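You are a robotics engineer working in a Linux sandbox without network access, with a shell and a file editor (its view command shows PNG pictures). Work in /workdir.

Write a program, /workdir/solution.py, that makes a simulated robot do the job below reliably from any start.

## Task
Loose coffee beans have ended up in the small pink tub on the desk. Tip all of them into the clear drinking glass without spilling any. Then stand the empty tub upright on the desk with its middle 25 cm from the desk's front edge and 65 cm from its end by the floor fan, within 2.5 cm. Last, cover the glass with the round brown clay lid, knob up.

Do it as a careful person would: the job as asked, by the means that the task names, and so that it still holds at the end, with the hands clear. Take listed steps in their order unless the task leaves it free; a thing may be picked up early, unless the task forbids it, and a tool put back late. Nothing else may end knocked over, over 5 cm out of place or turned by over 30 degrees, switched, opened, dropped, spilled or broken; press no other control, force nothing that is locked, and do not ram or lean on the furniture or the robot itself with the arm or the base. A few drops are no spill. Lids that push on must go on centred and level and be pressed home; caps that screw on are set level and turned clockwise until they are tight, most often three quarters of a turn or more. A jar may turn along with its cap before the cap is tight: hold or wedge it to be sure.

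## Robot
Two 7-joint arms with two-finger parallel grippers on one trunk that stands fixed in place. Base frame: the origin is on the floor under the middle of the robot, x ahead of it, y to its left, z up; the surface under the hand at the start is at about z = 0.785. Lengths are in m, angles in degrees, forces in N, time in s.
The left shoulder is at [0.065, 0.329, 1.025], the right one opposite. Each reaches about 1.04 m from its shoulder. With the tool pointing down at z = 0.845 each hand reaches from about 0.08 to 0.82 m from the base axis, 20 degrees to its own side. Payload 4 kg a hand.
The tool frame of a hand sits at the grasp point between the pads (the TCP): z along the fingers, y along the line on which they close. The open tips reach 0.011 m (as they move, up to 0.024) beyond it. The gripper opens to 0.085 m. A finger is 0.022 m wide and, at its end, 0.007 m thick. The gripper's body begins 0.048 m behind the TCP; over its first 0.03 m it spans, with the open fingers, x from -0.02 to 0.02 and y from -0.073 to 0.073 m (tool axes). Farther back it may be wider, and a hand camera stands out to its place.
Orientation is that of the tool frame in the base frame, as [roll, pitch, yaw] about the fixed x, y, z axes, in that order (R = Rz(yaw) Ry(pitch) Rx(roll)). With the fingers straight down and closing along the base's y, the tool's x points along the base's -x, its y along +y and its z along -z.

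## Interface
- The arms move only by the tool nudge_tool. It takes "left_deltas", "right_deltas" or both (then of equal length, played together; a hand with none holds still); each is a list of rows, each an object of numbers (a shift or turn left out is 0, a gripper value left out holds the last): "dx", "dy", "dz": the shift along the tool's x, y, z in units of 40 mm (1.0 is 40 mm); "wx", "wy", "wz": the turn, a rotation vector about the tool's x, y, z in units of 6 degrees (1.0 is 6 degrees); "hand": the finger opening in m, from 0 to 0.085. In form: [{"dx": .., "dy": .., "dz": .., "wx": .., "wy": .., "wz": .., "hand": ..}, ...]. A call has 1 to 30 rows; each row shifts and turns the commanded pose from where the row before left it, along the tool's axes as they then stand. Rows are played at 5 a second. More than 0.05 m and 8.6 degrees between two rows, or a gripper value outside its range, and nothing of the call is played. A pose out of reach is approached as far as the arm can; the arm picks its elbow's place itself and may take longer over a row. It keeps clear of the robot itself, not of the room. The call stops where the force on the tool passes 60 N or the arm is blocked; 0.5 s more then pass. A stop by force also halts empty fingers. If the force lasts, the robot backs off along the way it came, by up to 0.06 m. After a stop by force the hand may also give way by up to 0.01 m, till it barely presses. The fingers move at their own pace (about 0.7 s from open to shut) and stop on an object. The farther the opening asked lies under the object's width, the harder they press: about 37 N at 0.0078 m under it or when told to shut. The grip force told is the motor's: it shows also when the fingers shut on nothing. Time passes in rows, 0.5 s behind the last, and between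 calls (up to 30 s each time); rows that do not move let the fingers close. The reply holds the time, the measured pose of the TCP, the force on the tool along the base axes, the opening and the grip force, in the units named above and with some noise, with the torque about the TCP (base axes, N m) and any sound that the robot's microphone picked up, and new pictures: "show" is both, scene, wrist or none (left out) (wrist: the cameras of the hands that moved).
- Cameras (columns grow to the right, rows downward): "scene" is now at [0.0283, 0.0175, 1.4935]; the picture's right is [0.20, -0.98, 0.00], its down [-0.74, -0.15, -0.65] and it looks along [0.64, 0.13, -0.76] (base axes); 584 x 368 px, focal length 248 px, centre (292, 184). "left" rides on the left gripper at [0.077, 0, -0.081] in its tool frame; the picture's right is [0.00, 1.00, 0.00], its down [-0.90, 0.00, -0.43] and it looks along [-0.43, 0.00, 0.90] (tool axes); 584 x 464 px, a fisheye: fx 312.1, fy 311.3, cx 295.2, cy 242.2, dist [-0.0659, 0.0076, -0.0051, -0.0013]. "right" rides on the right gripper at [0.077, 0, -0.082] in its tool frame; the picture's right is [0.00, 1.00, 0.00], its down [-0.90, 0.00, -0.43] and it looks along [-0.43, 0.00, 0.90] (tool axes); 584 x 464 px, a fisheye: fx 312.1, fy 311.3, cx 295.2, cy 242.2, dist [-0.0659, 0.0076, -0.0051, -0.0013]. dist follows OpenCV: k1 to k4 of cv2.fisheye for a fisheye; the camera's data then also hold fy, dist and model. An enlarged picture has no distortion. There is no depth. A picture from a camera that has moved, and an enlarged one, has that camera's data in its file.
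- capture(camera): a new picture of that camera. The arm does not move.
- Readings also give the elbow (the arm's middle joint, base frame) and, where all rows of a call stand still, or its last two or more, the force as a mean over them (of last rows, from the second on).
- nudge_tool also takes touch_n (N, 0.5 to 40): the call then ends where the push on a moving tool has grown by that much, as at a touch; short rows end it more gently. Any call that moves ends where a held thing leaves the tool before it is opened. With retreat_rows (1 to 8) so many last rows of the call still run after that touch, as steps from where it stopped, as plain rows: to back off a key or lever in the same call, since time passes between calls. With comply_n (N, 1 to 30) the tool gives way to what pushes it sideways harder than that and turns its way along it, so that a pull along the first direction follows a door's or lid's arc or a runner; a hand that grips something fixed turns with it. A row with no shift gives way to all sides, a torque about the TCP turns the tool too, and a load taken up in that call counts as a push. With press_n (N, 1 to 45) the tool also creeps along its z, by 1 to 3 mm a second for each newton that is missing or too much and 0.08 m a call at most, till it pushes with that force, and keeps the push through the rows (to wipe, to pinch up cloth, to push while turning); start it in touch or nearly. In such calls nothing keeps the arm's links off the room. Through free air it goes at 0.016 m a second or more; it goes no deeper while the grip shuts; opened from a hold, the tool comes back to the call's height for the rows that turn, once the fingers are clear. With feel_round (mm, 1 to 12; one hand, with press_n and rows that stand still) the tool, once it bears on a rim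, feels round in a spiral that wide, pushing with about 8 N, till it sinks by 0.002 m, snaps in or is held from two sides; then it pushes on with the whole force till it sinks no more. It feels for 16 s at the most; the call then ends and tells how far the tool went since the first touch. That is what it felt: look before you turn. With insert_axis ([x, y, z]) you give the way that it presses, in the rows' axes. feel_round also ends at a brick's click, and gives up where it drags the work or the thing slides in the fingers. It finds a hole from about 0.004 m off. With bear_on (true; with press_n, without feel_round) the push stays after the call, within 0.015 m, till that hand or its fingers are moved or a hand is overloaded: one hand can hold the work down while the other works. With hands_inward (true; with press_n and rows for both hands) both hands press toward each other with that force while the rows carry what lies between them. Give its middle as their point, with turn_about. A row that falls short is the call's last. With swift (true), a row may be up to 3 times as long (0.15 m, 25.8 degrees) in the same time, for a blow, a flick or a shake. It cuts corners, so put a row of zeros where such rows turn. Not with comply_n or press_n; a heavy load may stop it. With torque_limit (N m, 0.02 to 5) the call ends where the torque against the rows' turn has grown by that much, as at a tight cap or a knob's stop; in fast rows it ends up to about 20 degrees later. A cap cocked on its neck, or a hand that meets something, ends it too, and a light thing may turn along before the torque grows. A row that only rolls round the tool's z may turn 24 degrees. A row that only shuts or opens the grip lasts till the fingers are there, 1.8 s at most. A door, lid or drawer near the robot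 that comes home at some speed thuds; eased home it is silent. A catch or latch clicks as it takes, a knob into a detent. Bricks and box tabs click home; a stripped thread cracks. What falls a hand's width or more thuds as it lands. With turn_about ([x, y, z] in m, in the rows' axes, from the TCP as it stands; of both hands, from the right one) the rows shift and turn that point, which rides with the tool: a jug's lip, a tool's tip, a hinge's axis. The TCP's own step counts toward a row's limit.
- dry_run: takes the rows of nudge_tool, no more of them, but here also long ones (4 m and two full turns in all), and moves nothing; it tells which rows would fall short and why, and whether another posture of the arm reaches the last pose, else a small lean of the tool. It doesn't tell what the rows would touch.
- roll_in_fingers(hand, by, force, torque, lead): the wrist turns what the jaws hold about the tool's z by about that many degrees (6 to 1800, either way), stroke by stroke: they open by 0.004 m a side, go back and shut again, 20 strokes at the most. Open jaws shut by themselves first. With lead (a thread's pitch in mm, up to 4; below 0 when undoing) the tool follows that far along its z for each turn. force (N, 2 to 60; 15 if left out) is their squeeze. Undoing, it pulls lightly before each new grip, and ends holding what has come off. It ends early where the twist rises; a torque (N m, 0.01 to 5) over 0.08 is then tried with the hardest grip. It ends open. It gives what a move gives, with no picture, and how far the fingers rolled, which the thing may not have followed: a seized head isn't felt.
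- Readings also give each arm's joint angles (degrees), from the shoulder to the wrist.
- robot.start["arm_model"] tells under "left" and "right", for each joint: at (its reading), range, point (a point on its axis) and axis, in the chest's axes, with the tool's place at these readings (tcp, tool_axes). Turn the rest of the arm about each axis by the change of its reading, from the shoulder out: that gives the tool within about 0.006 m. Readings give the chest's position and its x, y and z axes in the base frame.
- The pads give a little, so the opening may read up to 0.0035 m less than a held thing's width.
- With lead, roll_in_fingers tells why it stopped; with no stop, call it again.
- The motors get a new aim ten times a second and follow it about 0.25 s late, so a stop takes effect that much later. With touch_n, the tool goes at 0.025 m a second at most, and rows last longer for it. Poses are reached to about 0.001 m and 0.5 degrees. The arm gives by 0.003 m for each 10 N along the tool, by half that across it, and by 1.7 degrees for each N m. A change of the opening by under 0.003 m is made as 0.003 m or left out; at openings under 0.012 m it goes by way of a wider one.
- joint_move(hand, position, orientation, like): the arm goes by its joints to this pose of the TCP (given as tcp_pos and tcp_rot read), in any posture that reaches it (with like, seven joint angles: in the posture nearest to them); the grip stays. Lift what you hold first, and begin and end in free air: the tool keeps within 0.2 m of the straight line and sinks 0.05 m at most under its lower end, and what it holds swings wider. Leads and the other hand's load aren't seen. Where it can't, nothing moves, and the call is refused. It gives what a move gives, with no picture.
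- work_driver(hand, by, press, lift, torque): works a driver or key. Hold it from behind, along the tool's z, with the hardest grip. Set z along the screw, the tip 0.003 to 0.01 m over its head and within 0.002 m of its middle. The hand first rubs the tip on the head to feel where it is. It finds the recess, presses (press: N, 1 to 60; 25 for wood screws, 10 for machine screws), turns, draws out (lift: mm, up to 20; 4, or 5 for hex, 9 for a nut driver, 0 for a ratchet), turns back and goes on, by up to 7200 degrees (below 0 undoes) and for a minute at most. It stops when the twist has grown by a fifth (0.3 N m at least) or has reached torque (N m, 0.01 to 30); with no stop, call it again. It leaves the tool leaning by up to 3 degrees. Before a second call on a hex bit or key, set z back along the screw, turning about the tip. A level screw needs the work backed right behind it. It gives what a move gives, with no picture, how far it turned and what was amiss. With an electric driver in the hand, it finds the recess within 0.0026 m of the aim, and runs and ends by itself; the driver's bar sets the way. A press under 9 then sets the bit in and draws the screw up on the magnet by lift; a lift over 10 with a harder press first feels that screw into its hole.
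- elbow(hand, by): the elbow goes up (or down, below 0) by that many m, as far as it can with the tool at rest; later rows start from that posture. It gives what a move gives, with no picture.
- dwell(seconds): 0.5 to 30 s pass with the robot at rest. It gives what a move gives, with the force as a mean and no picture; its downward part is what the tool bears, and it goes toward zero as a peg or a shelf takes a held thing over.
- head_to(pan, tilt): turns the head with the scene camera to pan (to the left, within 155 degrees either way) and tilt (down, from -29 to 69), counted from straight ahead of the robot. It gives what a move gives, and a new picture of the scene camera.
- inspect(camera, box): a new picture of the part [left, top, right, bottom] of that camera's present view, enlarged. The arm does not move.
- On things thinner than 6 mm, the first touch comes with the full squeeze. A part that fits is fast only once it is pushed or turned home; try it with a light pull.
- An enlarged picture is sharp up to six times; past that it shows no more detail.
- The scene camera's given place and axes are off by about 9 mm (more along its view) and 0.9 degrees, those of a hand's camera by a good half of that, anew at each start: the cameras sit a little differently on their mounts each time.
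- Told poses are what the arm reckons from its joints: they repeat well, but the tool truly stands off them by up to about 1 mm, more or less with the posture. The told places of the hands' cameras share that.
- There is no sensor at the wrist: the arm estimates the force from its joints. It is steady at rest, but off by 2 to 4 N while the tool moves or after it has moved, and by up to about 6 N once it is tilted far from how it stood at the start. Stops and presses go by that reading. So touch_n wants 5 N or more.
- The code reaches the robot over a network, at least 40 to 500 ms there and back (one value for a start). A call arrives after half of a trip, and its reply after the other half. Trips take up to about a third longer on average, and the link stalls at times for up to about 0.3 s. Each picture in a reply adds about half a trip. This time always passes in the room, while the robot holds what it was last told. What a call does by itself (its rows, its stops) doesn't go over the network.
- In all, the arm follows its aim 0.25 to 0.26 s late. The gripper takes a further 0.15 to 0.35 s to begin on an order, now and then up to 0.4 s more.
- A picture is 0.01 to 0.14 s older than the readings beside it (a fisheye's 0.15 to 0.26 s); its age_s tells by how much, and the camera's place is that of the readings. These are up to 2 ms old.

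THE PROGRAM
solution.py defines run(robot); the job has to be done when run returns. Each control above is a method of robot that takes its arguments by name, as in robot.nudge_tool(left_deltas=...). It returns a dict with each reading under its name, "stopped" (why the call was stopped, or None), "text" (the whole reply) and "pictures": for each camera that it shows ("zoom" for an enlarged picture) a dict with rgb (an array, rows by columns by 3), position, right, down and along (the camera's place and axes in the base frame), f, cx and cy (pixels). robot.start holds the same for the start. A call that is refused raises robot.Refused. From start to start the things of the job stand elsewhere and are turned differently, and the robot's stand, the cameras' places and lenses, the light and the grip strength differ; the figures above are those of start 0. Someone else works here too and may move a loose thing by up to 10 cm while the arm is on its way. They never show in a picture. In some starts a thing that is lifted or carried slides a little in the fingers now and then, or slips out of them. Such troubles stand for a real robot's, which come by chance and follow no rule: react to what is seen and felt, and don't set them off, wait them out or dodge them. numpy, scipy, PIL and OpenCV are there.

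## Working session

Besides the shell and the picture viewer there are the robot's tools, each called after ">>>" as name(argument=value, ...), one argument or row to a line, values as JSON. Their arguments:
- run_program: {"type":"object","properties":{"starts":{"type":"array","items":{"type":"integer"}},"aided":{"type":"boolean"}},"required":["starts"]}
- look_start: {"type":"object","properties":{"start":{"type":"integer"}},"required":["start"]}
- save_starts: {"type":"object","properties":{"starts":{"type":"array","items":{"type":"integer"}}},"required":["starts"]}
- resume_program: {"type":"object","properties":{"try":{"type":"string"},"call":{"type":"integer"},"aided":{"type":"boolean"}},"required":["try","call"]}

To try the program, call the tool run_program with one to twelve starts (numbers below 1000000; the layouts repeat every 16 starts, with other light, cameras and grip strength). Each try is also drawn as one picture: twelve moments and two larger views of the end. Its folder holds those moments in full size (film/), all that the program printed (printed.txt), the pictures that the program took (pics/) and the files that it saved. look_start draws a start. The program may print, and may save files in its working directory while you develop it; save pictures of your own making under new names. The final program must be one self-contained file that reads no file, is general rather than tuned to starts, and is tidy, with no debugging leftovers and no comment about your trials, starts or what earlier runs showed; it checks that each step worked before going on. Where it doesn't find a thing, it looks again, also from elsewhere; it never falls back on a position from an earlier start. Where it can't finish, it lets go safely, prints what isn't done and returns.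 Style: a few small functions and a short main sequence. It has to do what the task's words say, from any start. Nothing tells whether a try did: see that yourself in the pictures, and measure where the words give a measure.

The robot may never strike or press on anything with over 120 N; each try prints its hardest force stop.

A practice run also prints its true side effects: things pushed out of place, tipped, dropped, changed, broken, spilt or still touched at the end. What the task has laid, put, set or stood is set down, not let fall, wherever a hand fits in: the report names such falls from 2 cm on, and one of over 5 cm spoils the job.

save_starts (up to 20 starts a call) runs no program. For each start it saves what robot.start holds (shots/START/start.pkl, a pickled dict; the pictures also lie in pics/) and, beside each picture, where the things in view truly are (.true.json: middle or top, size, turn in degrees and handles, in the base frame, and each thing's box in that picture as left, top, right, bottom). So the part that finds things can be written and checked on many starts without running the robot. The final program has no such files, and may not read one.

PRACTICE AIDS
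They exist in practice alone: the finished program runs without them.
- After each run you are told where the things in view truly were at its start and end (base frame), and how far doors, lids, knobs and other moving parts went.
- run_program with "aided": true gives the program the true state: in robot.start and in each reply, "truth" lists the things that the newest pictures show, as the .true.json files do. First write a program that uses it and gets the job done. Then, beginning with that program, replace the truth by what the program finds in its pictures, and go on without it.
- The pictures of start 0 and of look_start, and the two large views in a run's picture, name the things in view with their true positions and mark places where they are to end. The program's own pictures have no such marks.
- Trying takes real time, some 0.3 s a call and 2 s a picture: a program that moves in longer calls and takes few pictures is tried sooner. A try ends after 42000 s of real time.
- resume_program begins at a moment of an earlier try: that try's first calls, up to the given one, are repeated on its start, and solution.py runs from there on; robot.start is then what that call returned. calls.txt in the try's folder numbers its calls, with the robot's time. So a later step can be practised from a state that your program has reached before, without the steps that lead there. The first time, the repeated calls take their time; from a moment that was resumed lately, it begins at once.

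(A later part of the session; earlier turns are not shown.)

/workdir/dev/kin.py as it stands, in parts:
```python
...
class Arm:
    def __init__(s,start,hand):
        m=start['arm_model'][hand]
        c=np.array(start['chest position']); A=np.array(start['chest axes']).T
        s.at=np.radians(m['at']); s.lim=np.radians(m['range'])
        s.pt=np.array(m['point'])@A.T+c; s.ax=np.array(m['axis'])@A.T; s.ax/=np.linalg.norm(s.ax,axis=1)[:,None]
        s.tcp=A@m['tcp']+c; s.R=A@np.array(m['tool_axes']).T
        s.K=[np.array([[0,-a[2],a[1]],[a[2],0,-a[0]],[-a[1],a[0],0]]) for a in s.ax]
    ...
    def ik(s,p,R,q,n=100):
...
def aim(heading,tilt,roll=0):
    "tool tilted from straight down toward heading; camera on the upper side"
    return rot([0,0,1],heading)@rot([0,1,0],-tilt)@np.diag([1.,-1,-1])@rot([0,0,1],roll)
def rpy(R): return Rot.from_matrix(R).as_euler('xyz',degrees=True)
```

View /workdir/pics/a.png

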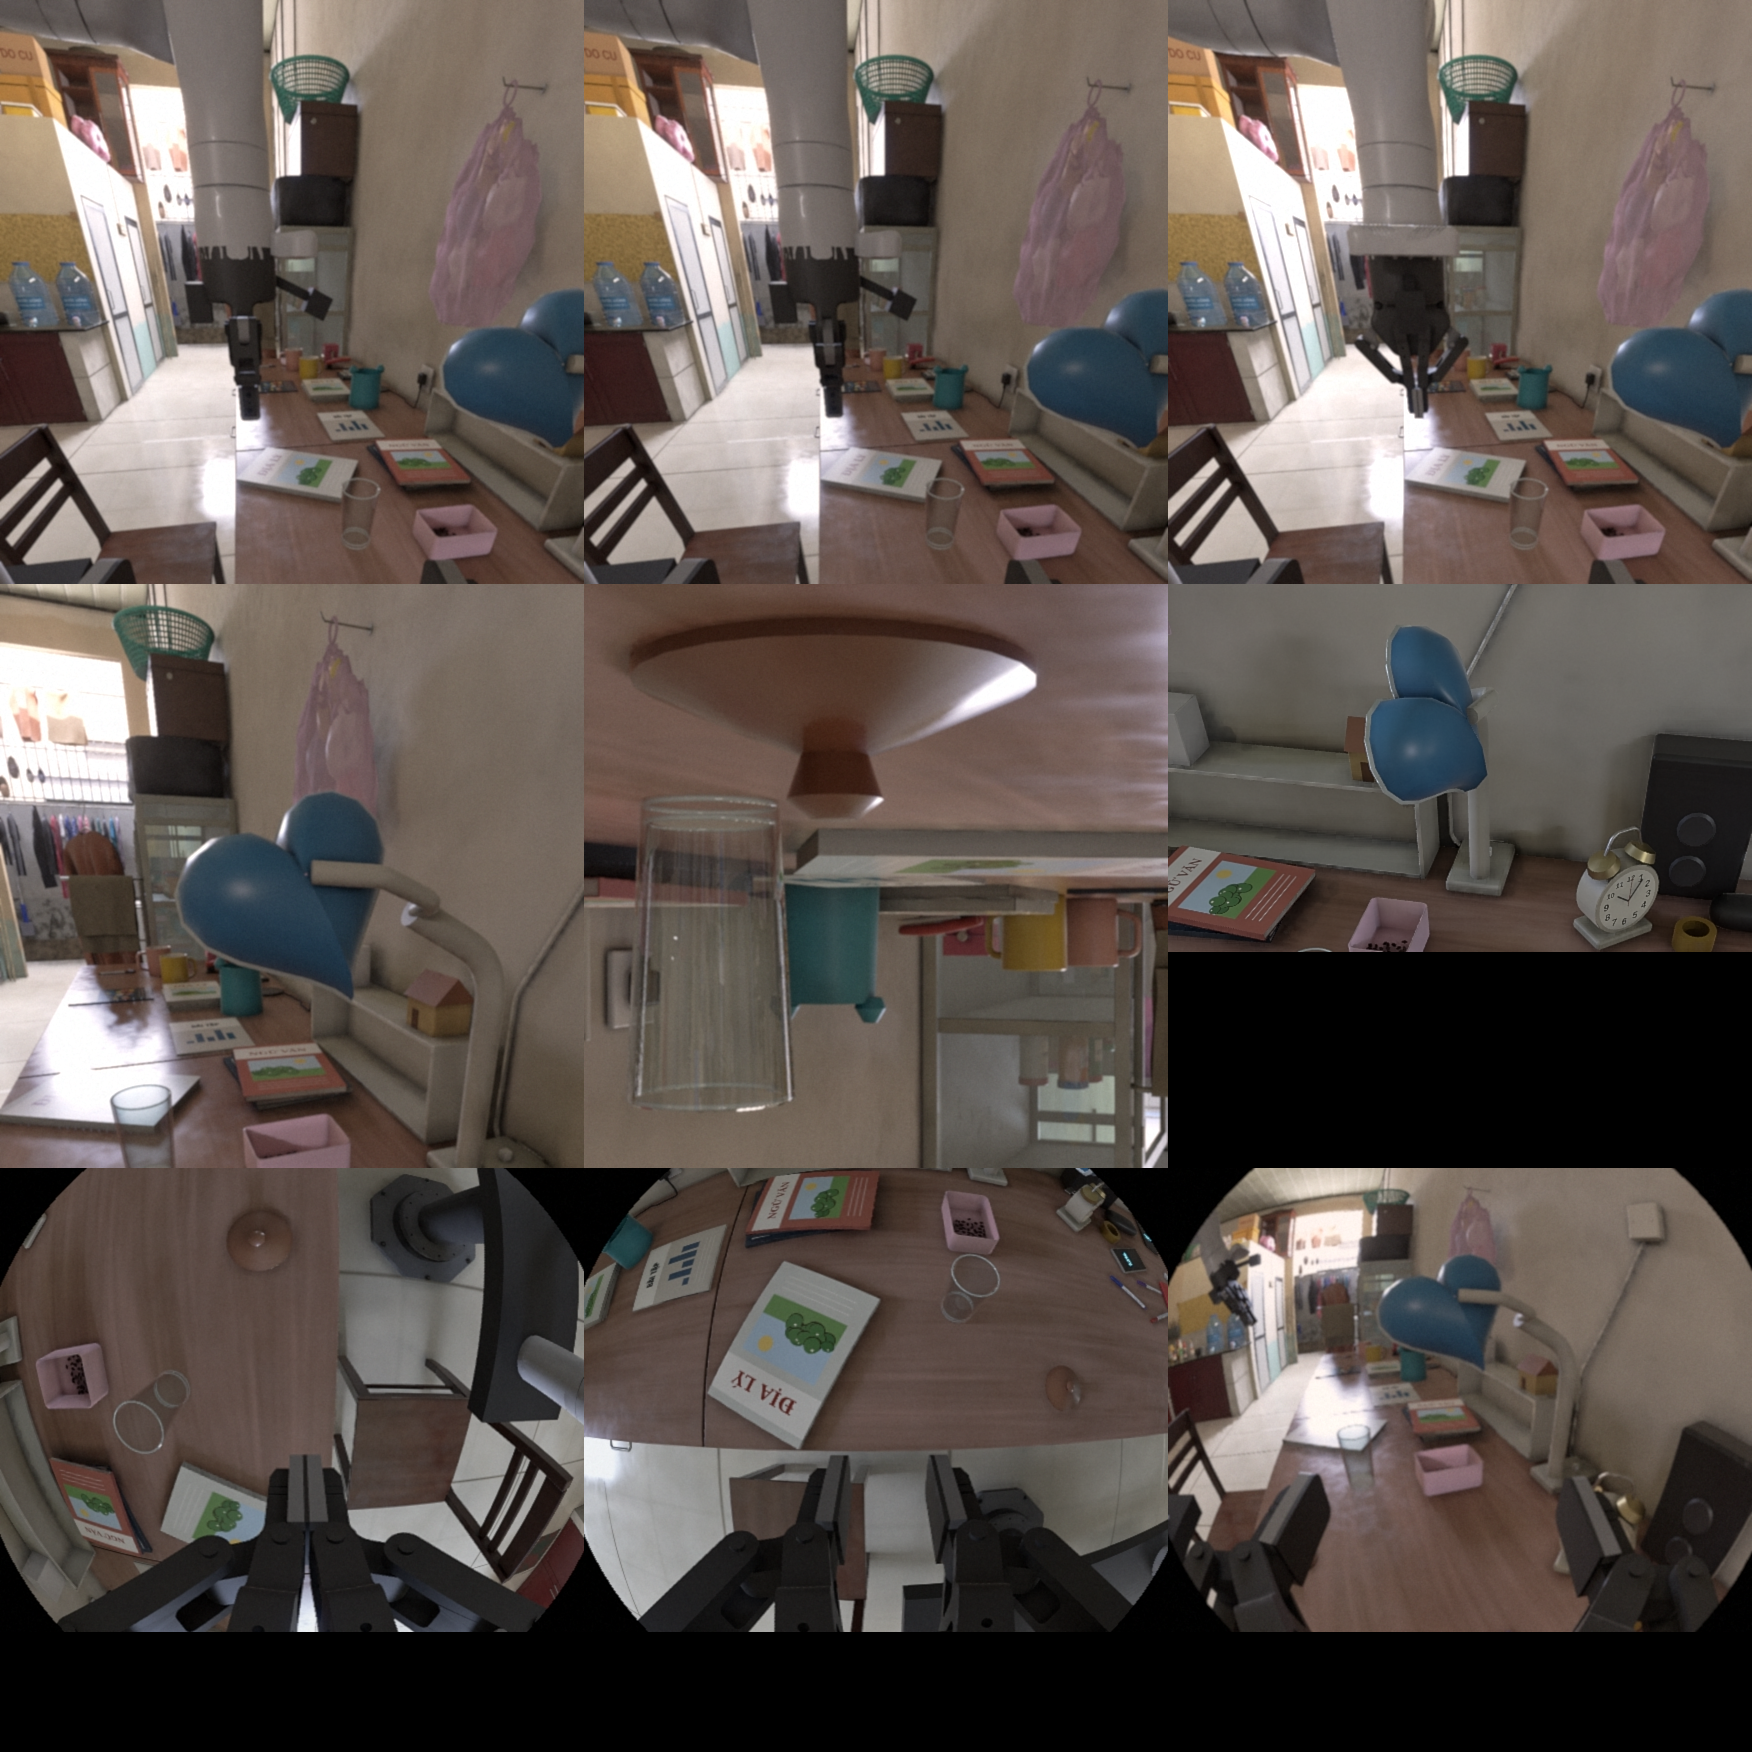

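```bash
cd /workdir; python3 - <<'E'
import json,numpy as np
def cam(n): return {k:np.array(v) for k,v in json.load(open(f'runs/004_start0/pics/{n}.json')).items()}
def hit(c,uv,p0,n):
    d=c['along']+c['right']*(uv[0]-c['cx'])/c['f']+c['down']*(uv[1]-c['cy'])/c['f']
    return c['position']+d*((np.array(p0)-c['position'])@n)/(d@n)
c=cam('008_zoom')
print('hand, tool x / z')
for name,uv in dict(tip=(250,420),tipl=(240,418),tipr=(260,418),fingl=(228,330),fingr=(262,330),bodyl=(203,300),bodyr=(274,300),boxl=(185,283),boxl2=(190,321),camr=(333,300),camb=(322,320),camt=(315,287),modr=(318,255),modr2=(318,233),wl=(193,200),wr=(272,200),w2l=(180,60),w2r=(265,60)).items():
    p=hit(c,uv,[.5,.3,1.1],np.array([0,1,0]));print(name,np.round([p[0]-.5,1.1-p[2]],3))
c=cam('015_zoom')
for name,uv in dict(tip=(250,418),l=(188,340),r=(300,340),ml=(182,240),mr=(290,240),bl=(203,310),br=(285,310),l2=(215,375),r2=(280,375)).items():
    p=hit(c,uv,[.5,.3 if name[0]!='m' else .24,1.1],np.array([0,1,0]));print(name,np.round([p[0]-.5,1.1-p[2]],3))
c=cam('023_zoom')
print('lamp in desk frame')
for name,uv in dict(front=(177,305),fb=(200,360),b2=(280,390),tip=(352,413),top=(330,208),top1=(230,250),back=(384,265),arm=(490,400),arm2=(420,320)).items():
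    p=hit(c,uv,[.8,.265,1.1],np.array([0,1,0]));print(name,np.round([p[0]-.45,p[2]],3))
c=cam('030_zoom'); print(c)
L=np.array([.548,.182,.785]); n=L-c['position'];n[2]=0;n/=np.linalg.norm(n)
for name,uv in dict(rimL=(47,92),rimL0=(47,76),rimR=(452,93),rimR0=(452,78),neckL=(218,172),neckR=(282,172),wideL=(204,213),wideR=(299,215),topL=(228,231),topR=(274,231)).items():
    p=hit(c,uv,L,n);print(name,np.round([np.cross(n,p-L)[2],p[2]-.785],4))
L=np.array([.681,.377,.785]); n=L-c['position'];n[2]=0;n/=np.linalg.norm(n)
for name,uv in dict(bL=(56,220),bR=(196,220),tL=(48,512),tR=(210,510)).items():
    p=hit(c,uv,L,n);print(name,np.round([np.cross(n,p-L)[2],p[2]-.785],4))
c=cam('031_zoom')
for name,uv in dict(l=(197,140),r=(318,180)).items():
    p=hit(c,uv,[0,0,1.11],np.array([0,0,1]));print(name,np.round([p[0]-.45,p[1]+.46],3))
E
```

```text
hand, tool x / z
tip [-0.012  0.024]
tipl [-0.024  0.021]
tipr [0.001 0.022]
fingl [-0.027 -0.082]
fingr [ 0.01  -0.081]
bodyl [-0.05  -0.112]
bodyr [ 0.025 -0.111]
boxl [-0.066 -0.128]
boxl2 [-0.067 -0.092]
camr [ 0.091 -0.111]
camb [ 0.079 -0.09 ]
camt [ 0.071 -0.123]
modr [ 0.073 -0.153]
modr2 [ 0.073 -0.172]
wl [-0.047 -0.195]
wr [ 0.027 -0.197]
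w2l [-0.042 -0.284]
w2r [ 0.026 -0.288]
tip [-0.012  0.022]
l [-0.072 -0.073]
r [ 0.053 -0.07 ]
ml [-0.055 -0.16 ]
mr [ 0.036 -0.161]
bl [-0.052 -0.103]
br [ 0.037 -0.101]
l2 [-0.048 -0.034]
r2 [ 0.028 -0.031]
lamp in desk frame
front [0.274 1.141]
fb [0.289 1.095]
b2 [0.361 1.064]
tip [0.437 1.035]
top [0.412 1.22 ]
top1 [0.321 1.185]
back [0.467 1.175]
arm [0.609 1.036]
arm2 [0.51  1.125]
{'position': array([ 0.4628, -0.0501,  0.8396]), 'right': array([-0.9394,  0.3427,  0.006 ]), 'down': array([ 0.0021, -0.0121,  0.9999]), 'along': array([0.3428, 0.9393, 0.0106]), 'f': array(1143.6), 'cx': array(292.6), 'cy': array(361.5), 'age_s': array(0.159)}
rimL [-0.0521 -0.0012]
rimL0 [-0.0521 -0.0046]
rimR [ 0.0352 -0.0005]
rimR0 [ 0.0352 -0.0037]
neckL [-0.0154  0.0162]
neckR [-0.0016  0.0163]
wideL [-0.0185  0.025 ]
wideR [0.002  0.0256]
topL [-0.0133  0.029 ]
topR [-0.0034  0.029 ]
bL [-0.0388  0.0008]
bR [0.0187 0.0003]
tL [-0.043  0.121]
tR [0.0237 0.1218]
l [0.406 0.801]
r [0.341 0.647]
```

```bash
cd /workdir; cat dev/kin.py > solution.py; cat >> solution.py <<'E'
import pickle,time
def P(p,R):
    T=np.eye(4);T[:3,:3]=R;T[:3,3]=p;return T
def rows(T0,keys,ds=0.03,da=6):
    out=[];poses=[]
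    for T1 in keys:
        w=Rot.from_matrix(T0[:3,:3].T@T1[:3,:3]).as_rotvec()
        n=max(1,int(np.ceil(max(np.linalg.norm(T1[:3,3]-T0[:3,3])/ds,np.degrees(np.linalg.norm(w))/da))))
        A=T0
        for i in range(1,n+1):
            B=P(T0[:3,3]+(T1[:3,3]-T0[:3,3])*i/n,T0[:3,:3]@Rot.from_rotvec(w*i/n).as_matrix())
            D=np.linalg.inv(A)@B
            out.append(dict(zip(['dx','dy','dz','wx','wy','wz'],map(float,np.r_[D[:3,3]/.04,Rot.from_matrix(D[:3,:3]).as_rotvec(degrees=True)/6]))))
            A=B;poses.append(B)
        T0=T1
    return out,poses
def run(robot):
    s=robot.start
    arm=Arm(s,'left')
    robot.joint_move(hand='right',position=[0.35,-0.4,1.15],orientation=[180,0,180])
    R=aim(0,35); p=np.array([.5,.3,1.12])
    q,ok=arm.ik(p,R,np.radians([0,45,0,60,0,45,0]))
    r=robot.joint_move(hand='left',position=p.tolist(),orientation=rpy(R).tolist(),like=np.degrees(q).tolist())
    cur=lambda r:P(r['left_tcp_pos'],Rot.from_euler('xyz',r['left_tcp_rot'],degrees=True).as_matrix())
    keys=[P([.55,.5,1.0],aim(0,50)),P([.8,.5,.9],aim(0,50)),P([.8,.4,.93],aim(0,50)),P([.7,.5,1.0],aim(0,50)),P([.5,.35,1.02],aim(-45,50)),P([.5,.35,1.02],aim(-45,40,60)),P([.5,.35,1.02],aim(-45,90,120)),P([.5,.35,1.02],aim(-45,50)),P([.55,.0,1.0],aim(-30,15)),P([.5,.35,1.02],aim(45,40,-60)),P([.5,.35,1.02],aim(45,90,-120))]
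    t=time.time();d=robot.dry_run(left_deltas=rows(cur(r),keys,9,999)[0]); print(time.time()-t,d)
    d=robot.dry_run(left_deltas=rows(cur(r),[P([.5,.35,1.02],aim(0,95)),P([1.2,.35,1.02],aim(0,95)),P([.6,.35,1.02],aim(0,30,170)),P([.6,.35,1.02],aim(0,30,220))],9,999)[0]); print(d)
    for K in keys:
        rs,ps=rows(cur(r),[K])
        q=np.radians(r['left_joint angles'])
        for B in ps: q,ok=arm.ik(B[:3,3],B[:3,:3],q)
        t0=r['t'];t=time.time()
        r=robot.nudge_tool(left_deltas=rs)
        E=np.linalg.inv(K)@cur(r)
        print(len(rs),round(r['t']-t0,1),round(time.time()-t,1),r['stopped'],(E[:3,3]*1000).round(1),Rot.from_matrix(E[:3,:3]).as_rotvec(degrees=True).round(1),r['left_joint angles'],np.degrees(q).round(),ok,r['left_elbow'])
    print(r['text'])
E
```

```text
(no output)
```

>>> run_program(
  starts=[0],
  aided=true,
)

```text
start 0: the program ran to its end; ended at 64 s after 15 calls; force stops 0; side effects: none; picture: runs/005_start0/film.png
truly, at the start (base frame, m): clip tub middle [0.857, 0.339, 0.812], turned 0.0 degrees; drinking glass middle [0.681, 0.377, 0.845], turned -8.0 degrees; near desk middle [0.802, 0.175, 0.392], turned 0.0 degrees; teapot lid middle [0.548, 0.182, 0.8], turned -110.0 degrees
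truly, at the end (base frame, m): clip tub middle [0.857, 0.339, 0.812], turned 0.0 degrees; drinking glass middle [0.681, 0.377, 0.845], turned -8.0 degrees; near desk middle [0.802, 0.175, 0.392], turned 0.0 degrees; teapot lid middle [0.548, 0.182, 0.8], turned -110.0 degrees; study lamp shade middle [0.84, 0.248, 1.136], turned to -70.0 degrees (shut -70.0, open 10.0); school atlas middle [0.615, 0.65, 0.792], turned 62.0 degrees
truly, parts that move: study lamp shade turns from -70 (shut) to 10 (open) degrees: -70 at the start, -70 to -70 on the way, -70 at the end
 33.6, 119.7] [-11.  14.  28. 126. -96.  33. 119.] True [0.1619, 0.3519, 1.432]
9 3.3 3.7 None [-1.1 -1.4 -0. ] [-0.1  0.1 -0.1] [-5.2, 47.6, 23.5, 88.4, -103.2, 28.2, 104.8] [  -5.   47.   23.   88. -103.   27.  105.] True [0.371, 0.3639, 1.306]
4 2.3 2.9 None [-0.4 -0.5  0.2] [-0.1  0.1 -0.1] [5.5, 42.3, 22.2, 92.4, -104.2, 18.6, 100.4] [   5.   42.   22.   92. -104.   18.  100.] True [0.3439, 0.3089, 1.3349]
6 2.7 3.3 None [0.9 1.9 0.6] [ 0.1 -0.3  0. ] [-4.1, 28.7, 26.7, 102.3, -88.1, 29.0, 96.4] [ -5.  29.  26. 103. -90.  29.  98.] True [0.2638, 0.351, 1.3921]
9 3.4 4.3 None [-1.4 -0.1  0. ] [ 0.2 -0.3  0. ] [-15.6, 14.0, 23.2, 120.0, -66.5, 62.7, 124.4] [-15.  14.  24. 120. -67.  63. 125.] True [0.1591, 0.364, 1.432]
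11 2.9 3.8 None [ 0.1 -1.1  0.2] [0.2 0.2 0.2] [-13.8, 11.4, 17.5, 114.1, -53.0, 57.1, 167.0] [-13.  11.  18. 114. -53.  57. 167.] True [0.141, 0.3561, 1.437]
13 8.3 10.3 None [ 0.4 -0.7 -0.8] [-0.2 -0.1 -0.2] [-92.6, 101.7, -97.1, 128.8, 57.1, 16.2, 156.5] [-93.  98. -93. 128.  40.  13. 173.] True [0.0291, 0.742, 0.946]
21 5.0 6.5 None [ 0.6  0.6 -0.5] [0.  0.2 0.4] [-87.9, 38.1, -80.0, 117.7, -13.4, 29.3, 75.3] [-88.  38. -80. 118. -13.  29.  75.] True [0.059, 0.5849, 1.36]
12 4.0 4.9 None [ 0.2 -1.5  0.5] [-0.   0.1 -0.2] [19.6, 32.3, -25.3, 76.3, 18.2, 59.8, -17.1] [ 20.  32. -25.  76.  18.  60. -17.] True [0.2719, 0.261, 1.3821]
23 6.1 7.3 None [-0.8 -0.1 -0.2] [0.3 0.1 0.3] [35.3, 9.2, 15.5, 116.5, 48.2, 47.5, -156.7] [  35.    9.   15.  117.   49.   47. -157.] True [0.12, 0.2947, 1.4401]
13 7.8 8.4 None [-0.1 -0.4  0.1] [-0.1 -0.2 -0.1] [88.1, 70.5, 73.3, 136.8, -86.9, -25.6, -121.1] [  92.   89.   91.  137.  -35.   -0. -173.] True [0.0833, -0.068, 1.159]
t: 63.4
left_tcp_pos: [0.5003, 0.3499, 1.0197]
left_tcp_rot: [89.8, 30.1, 134.8]
left_ft_force: [0.7, -3.0, -1.1]
left_torque: [0.16, -0.01, 0.53]
left_gripper_width: 0.0851
left_grasp_force: 0.0
left_joint angles: [88.1, 70.5, 73.3, 136.8, -86.9, -25.6, -121.1]
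left_elbow: [0.0833, -0.068, 1.159]
right_tcp_pos: [0.3499, -0.4, 1.1502]
right_tcp_rot: [-179.9, 0.3, -179.9]
right_ft_force: [-0.1, 0.1, 0.0]
right_torque: [0.04, -0.11, 0.11]
right_gripper_width: 0.0851
right_grasp_force: 0.1
right_joint angles: [101.4, -39.7, 57.2, 91.1, 34.9, 109.2, 141.8]
right_elbow: [0.1201, -0.5881, 1.3519]
left joints allow a turn about the tool's z of: [360.0, -50.0]
chest position: [0.0, -0.0, 1.0249]
chest axes: [[1.0, 0.0, 0.0], [0.0, 1.0, 0.0], [0.0, 0.0, 1.0]]
head pan, tilt: [11.7, 49.1]
```

```bash
cd /workdir; cut -c1-1500 runs/005_start0/printed.txt | head -4
```

```text
0.6239347457885742 {'stopped': None, 'text': 'every row is in reach', 'every row is in reach': '', 'truth': [{'name': 'clip tub', 'centre': [0.857, 0.339, 0.812], 'size': [0.12, 0.085, 0.055], 'yaw': 0.0, 'tilt': 0, 'foot_top_z': [0.785, 0.84]}, {'name': 'drinking glass', 'centre': [0.681, 0.377, 0.845], 'size': [0.068, 0.065, 0.12], 'yaw': -8.0, 'tilt': 0, 'foot_top_z': [0.785, 0.905]}, {'name': 'near desk', 'centre': [0.802, 0.175, 0.392], 'size': [0.705, 1.27, 0.785], 'yaw': 0.0, 'tilt': 0, 'foot_top_z': [0.0, 0.785]}, {'name': 'teapot lid', 'centre': [0.548, 0.182, 0.8], 'size': [0.082, 0.082, 0.03], 'yaw': -110.0, 'tilt': 0, 'foot_top_z': [0.785, 0.815]}, {'name': 'study lamp shade', 'centre': [0.84, 0.248, 1.136], 'handles': [[0.83, 0.23, 1.16]], 'moves': 'turns', 'axis': [1.0, 0.0, 0.0], 'pivot': [0.94, 0.25, 1.118], 'now': -70.0, 'shut_open': [-70.0, 10.0]}], 'pictures': {}}
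{'stopped': None, 'text': 'left hand would fall short: row 1, 2, 3 (row 1: joint 4 at its end (1 is at the shoulder); short by 0.056 m and 31.0 degrees; another posture of the arm reaches the last pose)', 'left hand would fall short': 'row 1, 2, 3 (row 1: joint 4 at its end (1 is at the shoulder); short by 0.056 m and 31.0 degrees; another posture of the arm reaches the last pose)', 'truth': [{'name': 'clip tub', 'centre': [0.857, 0.339, 0.812], 'size': [0.12, 0.085, 0.055], 'yaw': 0.0, 'tilt': 0, 'foot_top_z': [0.785, 0.84]}, {'name': 'drinking glass', 'centre': [0.681, 0.377, 0.845], 'size': [0.068, 0.065, 0.12], 'yaw': -8.0, 'tilt': 0, 'foot_top_z': [0.785, 0.905]}, {'name': 'near desk', 'centre': [0.802, 0.175, 0.392], 'size': [0.705, 1.27, 0.785], 'yaw': 0.0, 'tilt': 0, 'foot_top_z': [0.0, 0.785]}, {'name': 'teapot lid', 'centre': [0.548, 0.182, 0.8], 'size': [0.082, 0.082, 0.03], 'yaw': -110.0, 'tilt': 0, 'foot_top_z': [0.785, 0.815]}, {'name': 'study lamp shade', 'centre': [0.84, 0.248, 1.136], 'handles': [[0.83, 0.23, 1.16]], 'moves': 'turns', 'axis': [1.0, 0.0, 0.0], 'pivot': [0.94, 0.25, 1.118], 'now': -70.0, 'shut_open': [-70.0, 10.0]}], 'pictures': {}}
8 4.8 4.6 None [1.5 1.7 0.6] [ 0.   0.3 -0. ] [-8.9, 14.0, 30.0, 126.3, -97.3, 33.6, 119.7] [-11.  14.  28. 126. -96.  33. 119.] True [0.1619, 0.3519, 1.432]
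9 3.3 3.7 None [-1.1 -1.4 -0. ] [-0.1  0.1 -0.1] [-5.2, 47.6, 23.5, 88.4, -103.2, 28.2, 104.8] [  -5.   47.   23.   88. -103.   27.  105.] True [0.371, 0.3639, 1.306]
```

```bash
cd /workdir; mkdir -p src; cat > src/a_head.py <<'E'
"""Tip the beans from the pink tub into the glass, stand the tub on its spot, cover the glass.

One hand does the whole job. It calibrates its camera on the desk, finds the things by fitting
their shapes to its pictures, and plans every move with a model of the arm.
Poses are 4 x 4 matrices in the base frame; lengths are in m, angles in degrees.
"""
import cv2
import numpy as np
from scipy.ndimage import map_coordinates
from scipy.optimize import least_squares
from scipy.spatial.transform import Rotation

DESK_Z = 0.785
SPOT = (0.25, 0.65)                    # the tub's spot: from the front edge, from the fan's end

TUB_HALF = np.array([0.06, 0.0425])    # a tub's pose is the middle of its rim, x along its length
TUB_HEIGHT, TUB_CORNER, TUB_TAPER, TUB_WALL = 0.055, 0.009, 0.004, 0.002
GLASS_HEIGHT, GLASS_RIM, GLASS_FOOT = 0.12, 0.0322, 0.027
LID_RADIUS, LID_EDGE, LID_HEIGHT = 0.041, 0.003, 0.03
KNOB_RADIUS, KNOB_Z = 0.0097, 0.026    # the knob at its widest

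FINGER_TIP, FINGER_HALF = 0.024, 0.011
FINGER_BALLS = np.array([[0, 0, 0.005, 0.024], [0, 0, -0.025, 0.032]])    # x, y, z, radius
HAND_BALLS = np.array([
    [0, 0.04, -0.06, 0.028], [0, -0.04, -0.06, 0.028], [0, 0, -0.09, 0.045], [0, 0, -0.135, 0.045],
    [-0.04, 0, -0.11, 0.026], [0.085, 0, -0.107, 0.024], [0.06, 0.028, -0.163, 0.027],
    [0.06, -0.028, -0.163, 0.027], [0, 0, -0.19, 0.045], [0, 0, -0.25, 0.045], [0, 0, -0.31, 0.06]])
ARM_RADIUS = 0.06
SHADE_BALLS = np.array([               # the lamp about its shade's middle, in the desk's axes
    [-0.04, 0, -0.005, 0.065], [0.04, 0, 0.03, 0.065], [0.055, 0, -0.06, 0.042],
    [0.13, -0.02, 0, 0.035], [0.19, -0.02, -0.04, 0.035], [0.24, -0.02, -0.1, 0.035]])


class GiveUp(Exception):
    """The job can't be carried on."""


# ---------------------------------------------------------------- poses

def shift(x=0.0, y=0.0, z=0.0):
    pose = np.eye(4)
    pose[:3, 3] = x, y, z
    return pose


def turn(x=0.0, y=0.0, z=0.0):
    """The pose that turns by the rotation vector (x, y, z)."""
    pose = np.eye(4)
    pose[:3, :3] = Rotation.from_rotvec([x, y, z], degrees=True).as_matrix()
    return pose


def aim(heading, tilt):
    """The tool tilted from straight down toward a heading, with its camera on the upper side."""
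    return turn(z=heading) @ turn(y=-tilt) @ turn(x=180)


def place(pose, points):
    return np.asarray(points) @ pose[:3, :3].T + pose[:3, 3]


def yaw_of(pose):
    return np.degrees(np.arctan2(pose[1, 0], pose[0, 0]))


def apart(a, b):
    """Distance and angle between two poses."""
    angle = Rotation.from_matrix(a[:3, :3].T @ b[:3, :3]).magnitude()
    return np.linalg.norm(a[:3, 3] - b[:3, 3]), np.degrees(angle)


def blend(a, b, shares):
    """The poses at these shares of the straight way from a to b."""
    shares = np.asarray(shares, float)[:, None]
    spin = Rotation.from_matrix(a[:3, :3].T @ b[:3, :3]).as_rotvec()
    poses = np.tile(np.eye(4), (len(shares), 1, 1))
    poses[:, :3, :3] = a[:3, :3] @ Rotation.from_rotvec(shares * spin).as_matrix()
    poses[:, :3, 3] = a[:3, 3] + shares * (b[:3, 3] - a[:3, 3])
    return poses


def steps(keys, length, angle):
    """Poses along the keys, after the first, that lie at most length and angle apart."""
    legs = []
    for a, b in zip(keys, keys[1:]):
        far, turned = apart(a, b)
        count = int(max(far / length, turned / angle)) + 1
        legs.append(blend(a, b, np.arange(1, count + 1) / count))
    return np.concatenate(legs)


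def circle(radius, z, count=48):
    angles = np.linspace(0, 2 * np.pi, count, endpoint=False)
    return np.c_[radius * np.cos(angles), radius * np.sin(angles), np.full(count, z)]


E
cat > src/b_arm.py <<'E'
# ---------------------------------------------------------------- the arm's model and the planner

class Arm:
    """Kinematics of one arm, for many postures (rows of joint angles) at once."""

    def __init__(self, start, name):
        model = start["arm_model"][name]
        chest = shift(*start["chest position"])
        chest[:3, :3] = np.transpose(start["chest axes"])
        self.zero, self.limits = np.array(model["at"]), np.array(model["range"])
        self.points = place(chest, model["point"])
        self.axes = np.array(model["axis"]) @ chest[:3, :3].T
        self.axes /= np.linalg.norm(self.axes, axis=1, keepdims=True)
        self.tool = chest @ shift(*model["tcp"])
        self.tool[:3, :3] = chest[:3, :3] @ np.transpose(model["tool_axes"])
        self.shoulder = self.points[1]

    def forward(self, joints):
        """The tool's pose, and a point and the axis of each joint."""
        link = np.tile(np.eye(4), (len(joints), 1, 1))
        points, axes = [], []
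        for point, axis, angle in zip(self.points, self.axes, (joints - self.zero).T):
            points.append(link[:, :3, :3] @ point + link[:, :3, 3])
            axes.append(link[:, :3, :3] @ axis)
            move = np.tile(np.eye(4), (len(joints), 1, 1))
            move[:, :3, :3] = Rotation.from_rotvec(angle[:, None] * axis, degrees=True).as_matrix()
            move[:, :3, 3] = point - move[:, :3, :3] @ point
            link = link @ move
        return link @ self.tool, np.stack(points, 1), np.stack(axes, 1)

    def reach(self, joints, goals, rounds=3):
        """Least joint motion toward the goals: the postures, what they miss by, the joints' points."""
        for _ in range(rounds):
            tool, points, axes = self.forward(joints)
            spin = Rotation.from_matrix(goals[:, :3, :3] @ tool[:, :3, :3].swapaxes(1, 2)).as_rotvec()
            miss = np.c_[goals[:, :3, 3] - tool[:, :3, 3], 0.3 * spin]
            effect = np.concatenate([np.cross(axes, tool[:, None, :3, 3] - points), 0.3 * axes], 2)
            damped = effect.swapaxes(1, 2) @ effect + 3e-4 * np.eye(6)
            change = np.degrees(effect @ np.linalg.solve(damped, miss[..., None]))[..., 0]
            change /= np.maximum(1, np.abs(change).max(1, keepdims=True) / 20)
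            joints = np.clip(joints + change, self.limits[:, 0] + 3, self.limits[:, 1] - 3)
        return joints, np.linalg.norm(miss, axis=1), points


def post(pose, radius, height):
    """An upright cylinder as an obstacle: x, y, bottom, top, radius, rounding."""
    return [pose[0, 3], pose[1, 3], DESK_Z, DESK_Z + height, radius, 0.0]


def gap(centres, radii, obstacles):
    """For each set of balls, the least distance to the obstacles."""
    least = np.full(len(centres), np.inf)
    for x, y, bottom, top, radius, rounding in obstacles:
        side = np.hypot(centres[..., 0] - x, centres[..., 1] - y) - radius
        end = np.maximum(bottom - centres[..., 2], centres[..., 2] - top)
        far = np.hypot(np.maximum(side, 0), np.maximum(end, 0)) + np.minimum(np.maximum(side, end), 0)
        least = np.minimum(least, (far - rounding - radii).min(1))
    return least


def clearance(tools, points, obstacles, load):
    """How far hand and arm stay from the obstacles and the desk's flat things, and how far the load."""
    def carried(balls):
        return balls[:, :3] @ tools[:, :3, :3].swapaxes(1, 2) + tools[:, None, :3, 3]

    shares = np.array([0, 0.25, 0.5, 0.75])[:, None]
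    limbs = [points[:, [3]] + shares * (points[:, [end]] - points[:, [3]]) for end in (1, 5)]
    centres = np.concatenate([carried(HAND_BALLS)] + limbs, 1)
    radii = np.r_[HAND_BALLS[:, 3], np.full(2 * len(shares), ARM_RADIUS)]
    over_desk = (centres[..., 2] - radii).min(1) - DESK_Z - 0.005
    arm = np.minimum(gap(centres, radii, obstacles), gap(carried(FINGER_BALLS), FINGER_BALLS[:, 3], obstacles))
    held = gap(carried(load), 0.0, obstacles) if load is not None else np.ones(len(tools))
    return np.minimum(arm, over_desk), held


def rate(arm, joints, routes, obstacles, load, blind_lead=False):
    """The cost of each route of key poses: inf where the arm can't follow it or would touch.

    With blind_lead, what the first leg would touch is left out.
    """
    leads = [steps(route[:2], 0.03, 8) for route in routes]
    paths = [np.concatenate([lead, steps(route[1:], 0.03, 8)]) if len(route) > 2 else lead
             for lead, route in zip(leads, routes)]
    lengths = np.array([len(path) for path in paths])
    watch_from = np.array([len(lead) - 1 if blind_lead else 0 for lead in leads])
    joints = np.tile(np.array(joints, float), (len(routes), 1))
    at_first = clearance(routes[0][0][None], arm.forward(joints[:1])[1], obstacles, load)
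    need_arm, need_load = min(0.012, at_first[0][0] - 0.001), min(0.003, at_first[1][0] - 0.001)
    costs = np.zeros(len(routes))
    for step in range(lengths.max()):
        live = np.flatnonzero((step < lengths) & np.isfinite(costs))
        if not len(live):
            break
        tools = np.array([paths[i][step] for i in live])
        after, miss, points = arm.reach(joints[live], tools)
        free_arm, free_load = clearance(tools, points, obstacles, load)
        watched = step >= watch_from[live]
        spare = np.minimum(after - arm.limits[:, 0], arm.limits[:, 1] - after).min(1)
        cost = (np.linalg.norm(after - joints[live], axis=1) / 60
                + np.maximum(0, 1 - spare / 25) ** 2
                + np.maximum(0, 1 - (points[:, 3, 2] - arm.shoulder[2]) / 0.15) ** 2
                + watched * 4 * np.maximum(0, 1 - free_arm / 0.05) ** 2
                + watched * 4 * np.maximum(0, 1 - free_load / 0.03) ** 2)
        fails = (miss > 0.003) | (spare < 4) | watched & ((free_arm < need_arm) | (free_load < need_load))
        costs[live] += np.where(fails, np.inf, cost)
        joints[live] = after
    return costs


def detour(start, end, spread, random):
    """Two random key poses between start and end, none of them lower than both."""
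    keys = blend(start, end, np.sort(random.uniform(0, 1, 2)))
    keys[:, :3, 3] += random.normal(0, spread, (2, 3))
    keys[:, 2, 3] = np.maximum(keys[:, 2, 3], min(start[2, 3], end[2, 3]))
    return list(keys)


def plan(arm, joints, start, tasks, obstacles, load=None, prices=0.0):
    """The cheapest task (a list of key poses): its number and the keys that lead to its first pose."""
    prices = prices + np.zeros(len(tasks))
    costs = prices + rate(arm, joints, [[start] + task for task in tasks], obstacles, load, blind_lead=True)
    ranked = [i for i in np.argsort(costs) if np.isfinite(costs[i])]
    random = np.random.default_rng(0)
    for best, tries in ((4, 30), (12, 80)):
        ways = [(i, detour(start, tasks[i][0], random.uniform(0.02, 0.15), random) if k else [])
                for i in ranked[:best] for k in range(tries)]
        if ways:
            costs = rate(arm, joints, [[start] + way + tasks[i] for i, way in ways], obstacles, load)
            costs += prices[[i for i, _ in ways]]
            if np.isfinite(costs.min()):
                number, way = ways[np.argmin(costs)]
                return number, way + [tasks[number][0]]
    raise GiveUp("there is no free way for the arm")


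E
cat > src/d_geom.py <<'E'
# ---------------------------------------------------------------- how the things are held and moved

def tub_grips(tub):
    """Tool poses that pinch a wall of the standing tub, the tool leaning along that wall."""
    grips = []
    for quarter in range(4):
        frame = tub @ turn(z=90 * quarter)
        wall = TUB_HALF[1 - quarter % 2] - TUB_WALL / 2
        for side in (1, -1):
            for tilt in (25, 32, 39, 46, 53):
                grips.append(frame @ shift(-0.005 + 0.01 * (quarter % 2), side * wall, -0.006) @ aim(0, tilt))
    return grips


def tub_points():
    """Points on the tub's rim and bottom, in its own frame."""
    return np.concatenate([tub_outline(0.0, 0.0, 0.02), tub_outline(-TUB_HEIGHT, TUB_TAPER, 0.02)])


def tub_outline(z, inset, spacing):
    """Points round the tub's wall at a height, in its own frame."""
    half = TUB_HALF - inset - TUB_CORNER
    points = []
    for quarter in range(4):
        a, b = half if quarter % 2 == 0 else half[::-1]
        side = [(a + TUB_CORNER, y, z) for y in np.linspace(-b, b, int(2 * b / spacing) + 2)]
        bend = TUB_CORNER * np.sqrt(0.5)
        points.append(place(turn(z=90 * quarter), side + [(a + bend, b + bend, z)]))
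    return np.concatenate(points)


def spout_of(held):
    """In the tool's frame, the tub's corner that lies farthest from the hand; x points out of it."""
    inverse = np.linalg.inv(held)
    signs = np.sign(inverse[:2, 2] * 0.1 - inverse[:2, 3])
    corner = signs * (TUB_HALF - TUB_CORNER * (1 - np.sqrt(0.5)))
    return held @ shift(*corner) @ turn(z=np.degrees(np.arctan2(signs[1], signs[0])))


def pour_pose(glass, spout, heading, swing, tilt):
    """The tool's pose with the spout just over the glass's mouth, tipped by tilt toward the heading."""
    back = 0.007
    slope = np.radians(tilt)
    rise = min(TUB_HEIGHT * np.cos(slope), (GLASS_RIM - back + 0.003) / np.tan(max(slope, 0.01)))
    lip = shift(-back, 0, GLASS_HEIGHT + max(rise + 0.009, 0.0))
    return shift(*glass[:3, 3]) @ turn(z=heading + swing * tilt) @ lip @ turn(y=tilt) @ np.linalg.inv(spout)


def knob_grip(tilt):
    """In the lid's frame, the tool's pose that holds the knob with the fingers clear of the lid's slope."""
    return shift(-0.011 + tilt / 6000, 0, 0.0175) @ aim(0, tilt) @ shift(FINGER_HALF, 0, -FINGER_TIP)


E
cat > dev/layouts.py <<'E'
import json,pickle,numpy as np
def layout(s):
    th={}
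    for c in ['scene','left','right']:
        for t in json.load(open(f'/workdir/shots/{s}/pics/000_{c}.true.json'))['things']:
            if 'size' in t: th[t['name']]=t
    return pickle.load(open(f'/workdir/shots/{s}/start.pkl','rb')),th
E
cat > dev/plantest.py <<'E'
import sys,time
sys.path.insert(0,'/workdir/dev')
from layouts import layout
exec(''.join(open(f'/workdir/src/{n}.py').read() for n in ['a_head','b_arm','d_geom']))
def follow(arm,q,keys,obs,load):
    q=np.array([q],float); ca=cl=9; sp=999
    for T in steps(keys,0.02,5):
        q,miss,pts=arm.reach(q,T[None]); a,l=clearance(T[None],pts,obs,load); ca=min(ca,a[0]);cl=min(cl,l[0])
        sp=min(sp,np.minimum(q-arm.limits[:,0],arm.limits[:,1]-q).min())
    return q[0],f'c{ca*1000:.0f}/{min(cl*1000,99):.0f} j{sp:.0f}'
def sim(s,jit=0,seed=0):
    st,th=layout(s); rs=np.random.default_rng(seed)
    D=th['near desk']; desk=shift(*D['centre'][:2],DESK_Z)@turn(z=D['yaw'])@shift(-.3525,-.635)
    J=lambda:shift(*rs.uniform(-jit,jit,2))
    tub=J()@shift(*th['clip tub']['centre'][:2],.84)@turn(z=D['yaw']); glass=J()@shift(*th['drinking glass']['centre'][:2],DESK_Z); lid=J()@shift(*th['teapot lid']['centre'][:2],DESK_Z)
    name='right' if s==1 else 'left'; arm=Arm(st,name)
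    lamp=[[*p[:2],p[2],p[2],0,r] for p,r in zip(place(desk@shift(.375,.725,.35),SHADE_BALLS[:,:3]),SHADE_BALLS[:,3])]+[[0,0,0,1.6,.08,0]]
    G,L=post(glass,.034,.12),post(lid,.041,.03)
    T=desk@shift(.08,.7,.33)@aim(0,35)
    q=arm.reach(np.array([[0,45,0,60,0,45,0.]]),T[None],60)[0][0]
    out=f'{s} '; t0=time.time()
    try:
        grips=tub_grips(tub); tasks=[[shift(z=.05)@g@shift(z=-.02),g] for g in grips]
        i,way=plan(arm,q,T,tasks,lamp+[G,L]); g=grips[i]
        q,r=follow(arm,q,[T]+way+[g,shift(z=.035)@g],lamp+[G,L],None); T=shift(z=.035)@g; out+=f'grip q{i//10} s{i//5%2} t{i%5} v{len(way)} {r} {time.time()-t0:.1f}s| ';t0=time.time()
        held=np.linalg.inv(g)@tub; sp=spout_of(held); load=place(held,tub_points())
        opts=[(h,k) for h in range(-180,180,15) for k in (-.8,-.4,0,.4,.8)]
        tasks=[[shift(z=.02)@pour_pose(glass,sp,h,k,0)]+[pour_pose(glass,sp,h,k,t) for t in range(0,136,15)] for h,k in opts]
        i,way=plan(arm,q,T,tasks,lamp+[G,L],load)
        q,r=follow(arm,q,[T]+way,lamp+[G,L],load)
        q,r2=follow(arm,q,tasks[i]+tasks[i][::-1],lamp+[G,L],load); T=tasks[i][0]; out+=f'pour {opts[i]} v{len(way)} {r} {r2} {time.time()-t0:.1f}s| ';t0=time.time()
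        spots=[desk@shift(*SPOT,TUB_HEIGHT)@turn(z=h) for h in range(-180,180,15)]
        tasks=[[shift(z=.05)@p@np.linalg.inv(held),p@np.linalg.inv(held)] for p in spots]
        i,way=plan(arm,q,T,tasks,lamp+[G,L],load)
        q,r=follow(arm,q,[T]+way+tasks[i]+tasks[i][:1],lamp+[G,L],load); T=tasks[i][0]; out+=f'put {i*15-180} v{len(way)} {r} {time.time()-t0:.1f}s| ';t0=time.time()
        U=[post(spots[i]@shift(x),.05,.055) for x in (-.025,.025)]
        opts=[(h,t) for h in range(-180,180,15) for t in (12,22,32)]
        tasks=[[shift(z=.06)@lid@turn(z=h)@knob_grip(t),lid@turn(z=h)@knob_grip(t)] for h,t in opts]
        i,way=plan(arm,q,T,tasks,lamp+[G]+U,None,np.array([t/10 for h,t in opts]))
        q,r=follow(arm,q,[T]+way+tasks[i]+tasks[i][:1],lamp+[G]+U,None); T=tasks[i][0]; out+=f'lid {opts[i]} v{len(way)} {r} | '
        kg=knob_grip(opts[i][1]); load=place(np.linalg.inv(kg),circle(.041,0,12))
        tasks=[[glass@turn(z=h)@shift(x,0,z)@kg for x,z in ((-.08,.15),(0,.15),(0,.125))] for h in range(-180,180,15)]
        i,way=plan(arm,q,T,tasks,lamp+[G]+U,load)
        q,r=follow(arm,q,[T]+way+tasks[i],lamp+[G]+U,load); out+=f'cover {i*15-180} v{len(way)} {r}'
    except GiveUp as e: out+='FAIL'
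    print(out,flush=True)
if __name__=='__main__':
    for s in range(16): sim(s,float(sys.argv[1]),s+int(sys.argv[2]))
E
OMP_NUM_THREADS=1 python3 dev/plantest.py 0 0
```

```text
0 grip q0 s0 t1 v3 c16/99 j36 0.3s| FAIL
1 grip q0 s1 t2 v1 c48/99 j25 0.3s| FAIL
2 FAIL
3 grip q0 s0 t1 v3 c46/99 j51 0.3s| FAIL
4 grip q0 s0 t4 v3 c52/99 j38 0.3s| FAIL
5 grip q0 s0 t0 v3 c45/99 j21 0.3s| FAIL
6 grip q0 s1 t2 v1 c48/99 j44 0.3s| FAIL
7 grip q0 s1 t3 v3 c29/99 j44 0.2s| FAIL
8 grip q0 s0 t4 v3 c47/99 j30 0.3s| FAIL
9 grip q0 s1 t4 v3 c25/99 j36 0.2s| FAIL
10 FAIL
11 grip q0 s0 t4 v3 c52/99 j40 0.3s| FAIL
12 FAIL
13 grip q0 s0 t4 v3 c52/99 j34 0.3s| FAIL
14 grip q0 s1 t4 v1 c48/99 j50 0.3s| FAIL
15 grip q0 s0 t2 v3 c59/99 j41 0.3s| FAIL
```

```bash
cd /workdir; cat > /tmp/t.py <<'E'
exec(open('/workdir/dev/plantest.py').read().split("if __name__")[0])
st,th=layout(2); arm=Arm(st,'left')
D=th['near desk']; desk=shift(*D['centre'][:2],DESK_Z)@turn(z=D['yaw'])@shift(-.3525,-.635)
tub=shift(*th['clip tub']['centre'][:2],.84); glass=shift(*th['drinking glass']['centre'][:2],DESK_Z)
lamp=[[*p[:2],p[2],p[2],0,r] for p,r in zip(place(desk@shift(.375,.725,.35),SHADE_BALLS[:,:3]),SHADE_BALLS[:,3])]
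G=post(glass,.034,.12)
for g in tub_grips(tub)[:10]:
  o=''
  for T in (g,shift(z=.03)@g,shift(z=.05)@g@shift(z=-.02)):
    q,miss,pts=arm.reach(np.array([[0,45,0,60,0,45,0.]]),T[None],60)
    o+=f'{miss[0]:.3f} j4 {q[0,3]:.0f} lamp {clearance(T[None],pts,lamp,None)[0][0]:.3f} glass {clearance(T[None],pts,[G],None)[0][0]:.3f} | '
  print(o)
held=np.linalg.inv(g)@tub; sp=spout_of(held); load=place(held,tub_points())
print(np.linalg.inv(held)@sp)
for t in range(0,136,15):
    T=pour_pose(glass,sp,0,0,t); print(t,clearance(T[None],pts,[G],load))
E
python3 /tmp/t.py
```

```text
0.231 j4 5 lamp -0.080 glass 0.061 | 0.253 j4 5 lamp -0.080 glass 0.076 | 0.249 j4 5 lamp -0.066 glass 0.104 | 
0.030 j4 5 lamp -0.085 glass 0.067 | 0.059 j4 5 lamp -0.102 glass 0.097 | 0.021 j4 5 lamp -0.084 glass 0.134 | 
0.000 j4 33 lamp -0.059 glass 0.063 | 0.000 j4 32 lamp -0.081 glass 0.093 | 0.000 j4 36 lamp -0.078 glass 0.128 | 
0.000 j4 47 lamp -0.025 glass 0.058 | 0.000 j4 46 lamp -0.047 glass 0.088 | 0.000 j4 50 lamp -0.050 glass 0.122 | 
0.000 j4 56 lamp 0.012 glass 0.052 | 0.000 j4 56 lamp -0.010 glass 0.082 | 0.000 j4 60 lamp -0.019 glass 0.114 | 
0.301 j4 5 lamp -0.053 glass 0.068 | 0.330 j4 5 lamp -0.053 glass 0.078 | 0.338 j4 5 lamp -0.043 glass 0.101 | 
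0.132 j4 5 lamp -0.056 glass 0.067 | 0.150 j4 5 lamp -0.064 glass 0.097 | 0.126 j4 5 lamp -0.055 glass 0.134 | 
0.000 j4 23 lamp -0.039 glass 0.063 | 0.000 j4 21 lamp -0.054 glass 0.093 | 0.000 j4 27 lamp -0.052 glass 0.128 | 
0.000 j4 40 lamp -0.010 glass 0.058 | 0.000 j4 39 lamp -0.029 glass 0.088 | 0.000 j4 44 lamp -0.031 glass 0.122 | 
0.000 j4 50 lamp 0.023 glass 0.052 | 0.000 j4 50 lamp 0.003 glass 0.082 | 0.000 j4 55 lamp -0.009 glass 0.114 | 
[[ 7.07106781e-01 -7.07106781e-01  1.45569194e-17  5.73639610e-02]
 [ 7.07106781e-01  7.07106781e-01  7.90576453e-34  3.98639610e-02]
 [ 5.28601357e-17 -1.89489208e-17  1.00000000e+00 -2.60208521e-18]
 [ 0.00000000e+00  0.00000000e+00  0.00000000e+00  1.00000000e+00]]
0 (array([0.06743412]), array([0.009]))
15 (array([0.08290336]), array([0.0104641]))
30 (array([0.09347545]), array([0.01300233]))
45 (array([0.08879015]), array([0.01605777]))
60 (array([0.08712377]), array([0.02361244]))
75 (array([0.08615352]), array([0.01655617]))
90 (array([0.08380739]), array([0.009]))
105 (array([0.07377233]), array([0.]))
120 (array([0.06617356]), array([0.]))
135 (array([0.05616691]), array([0.]))
```

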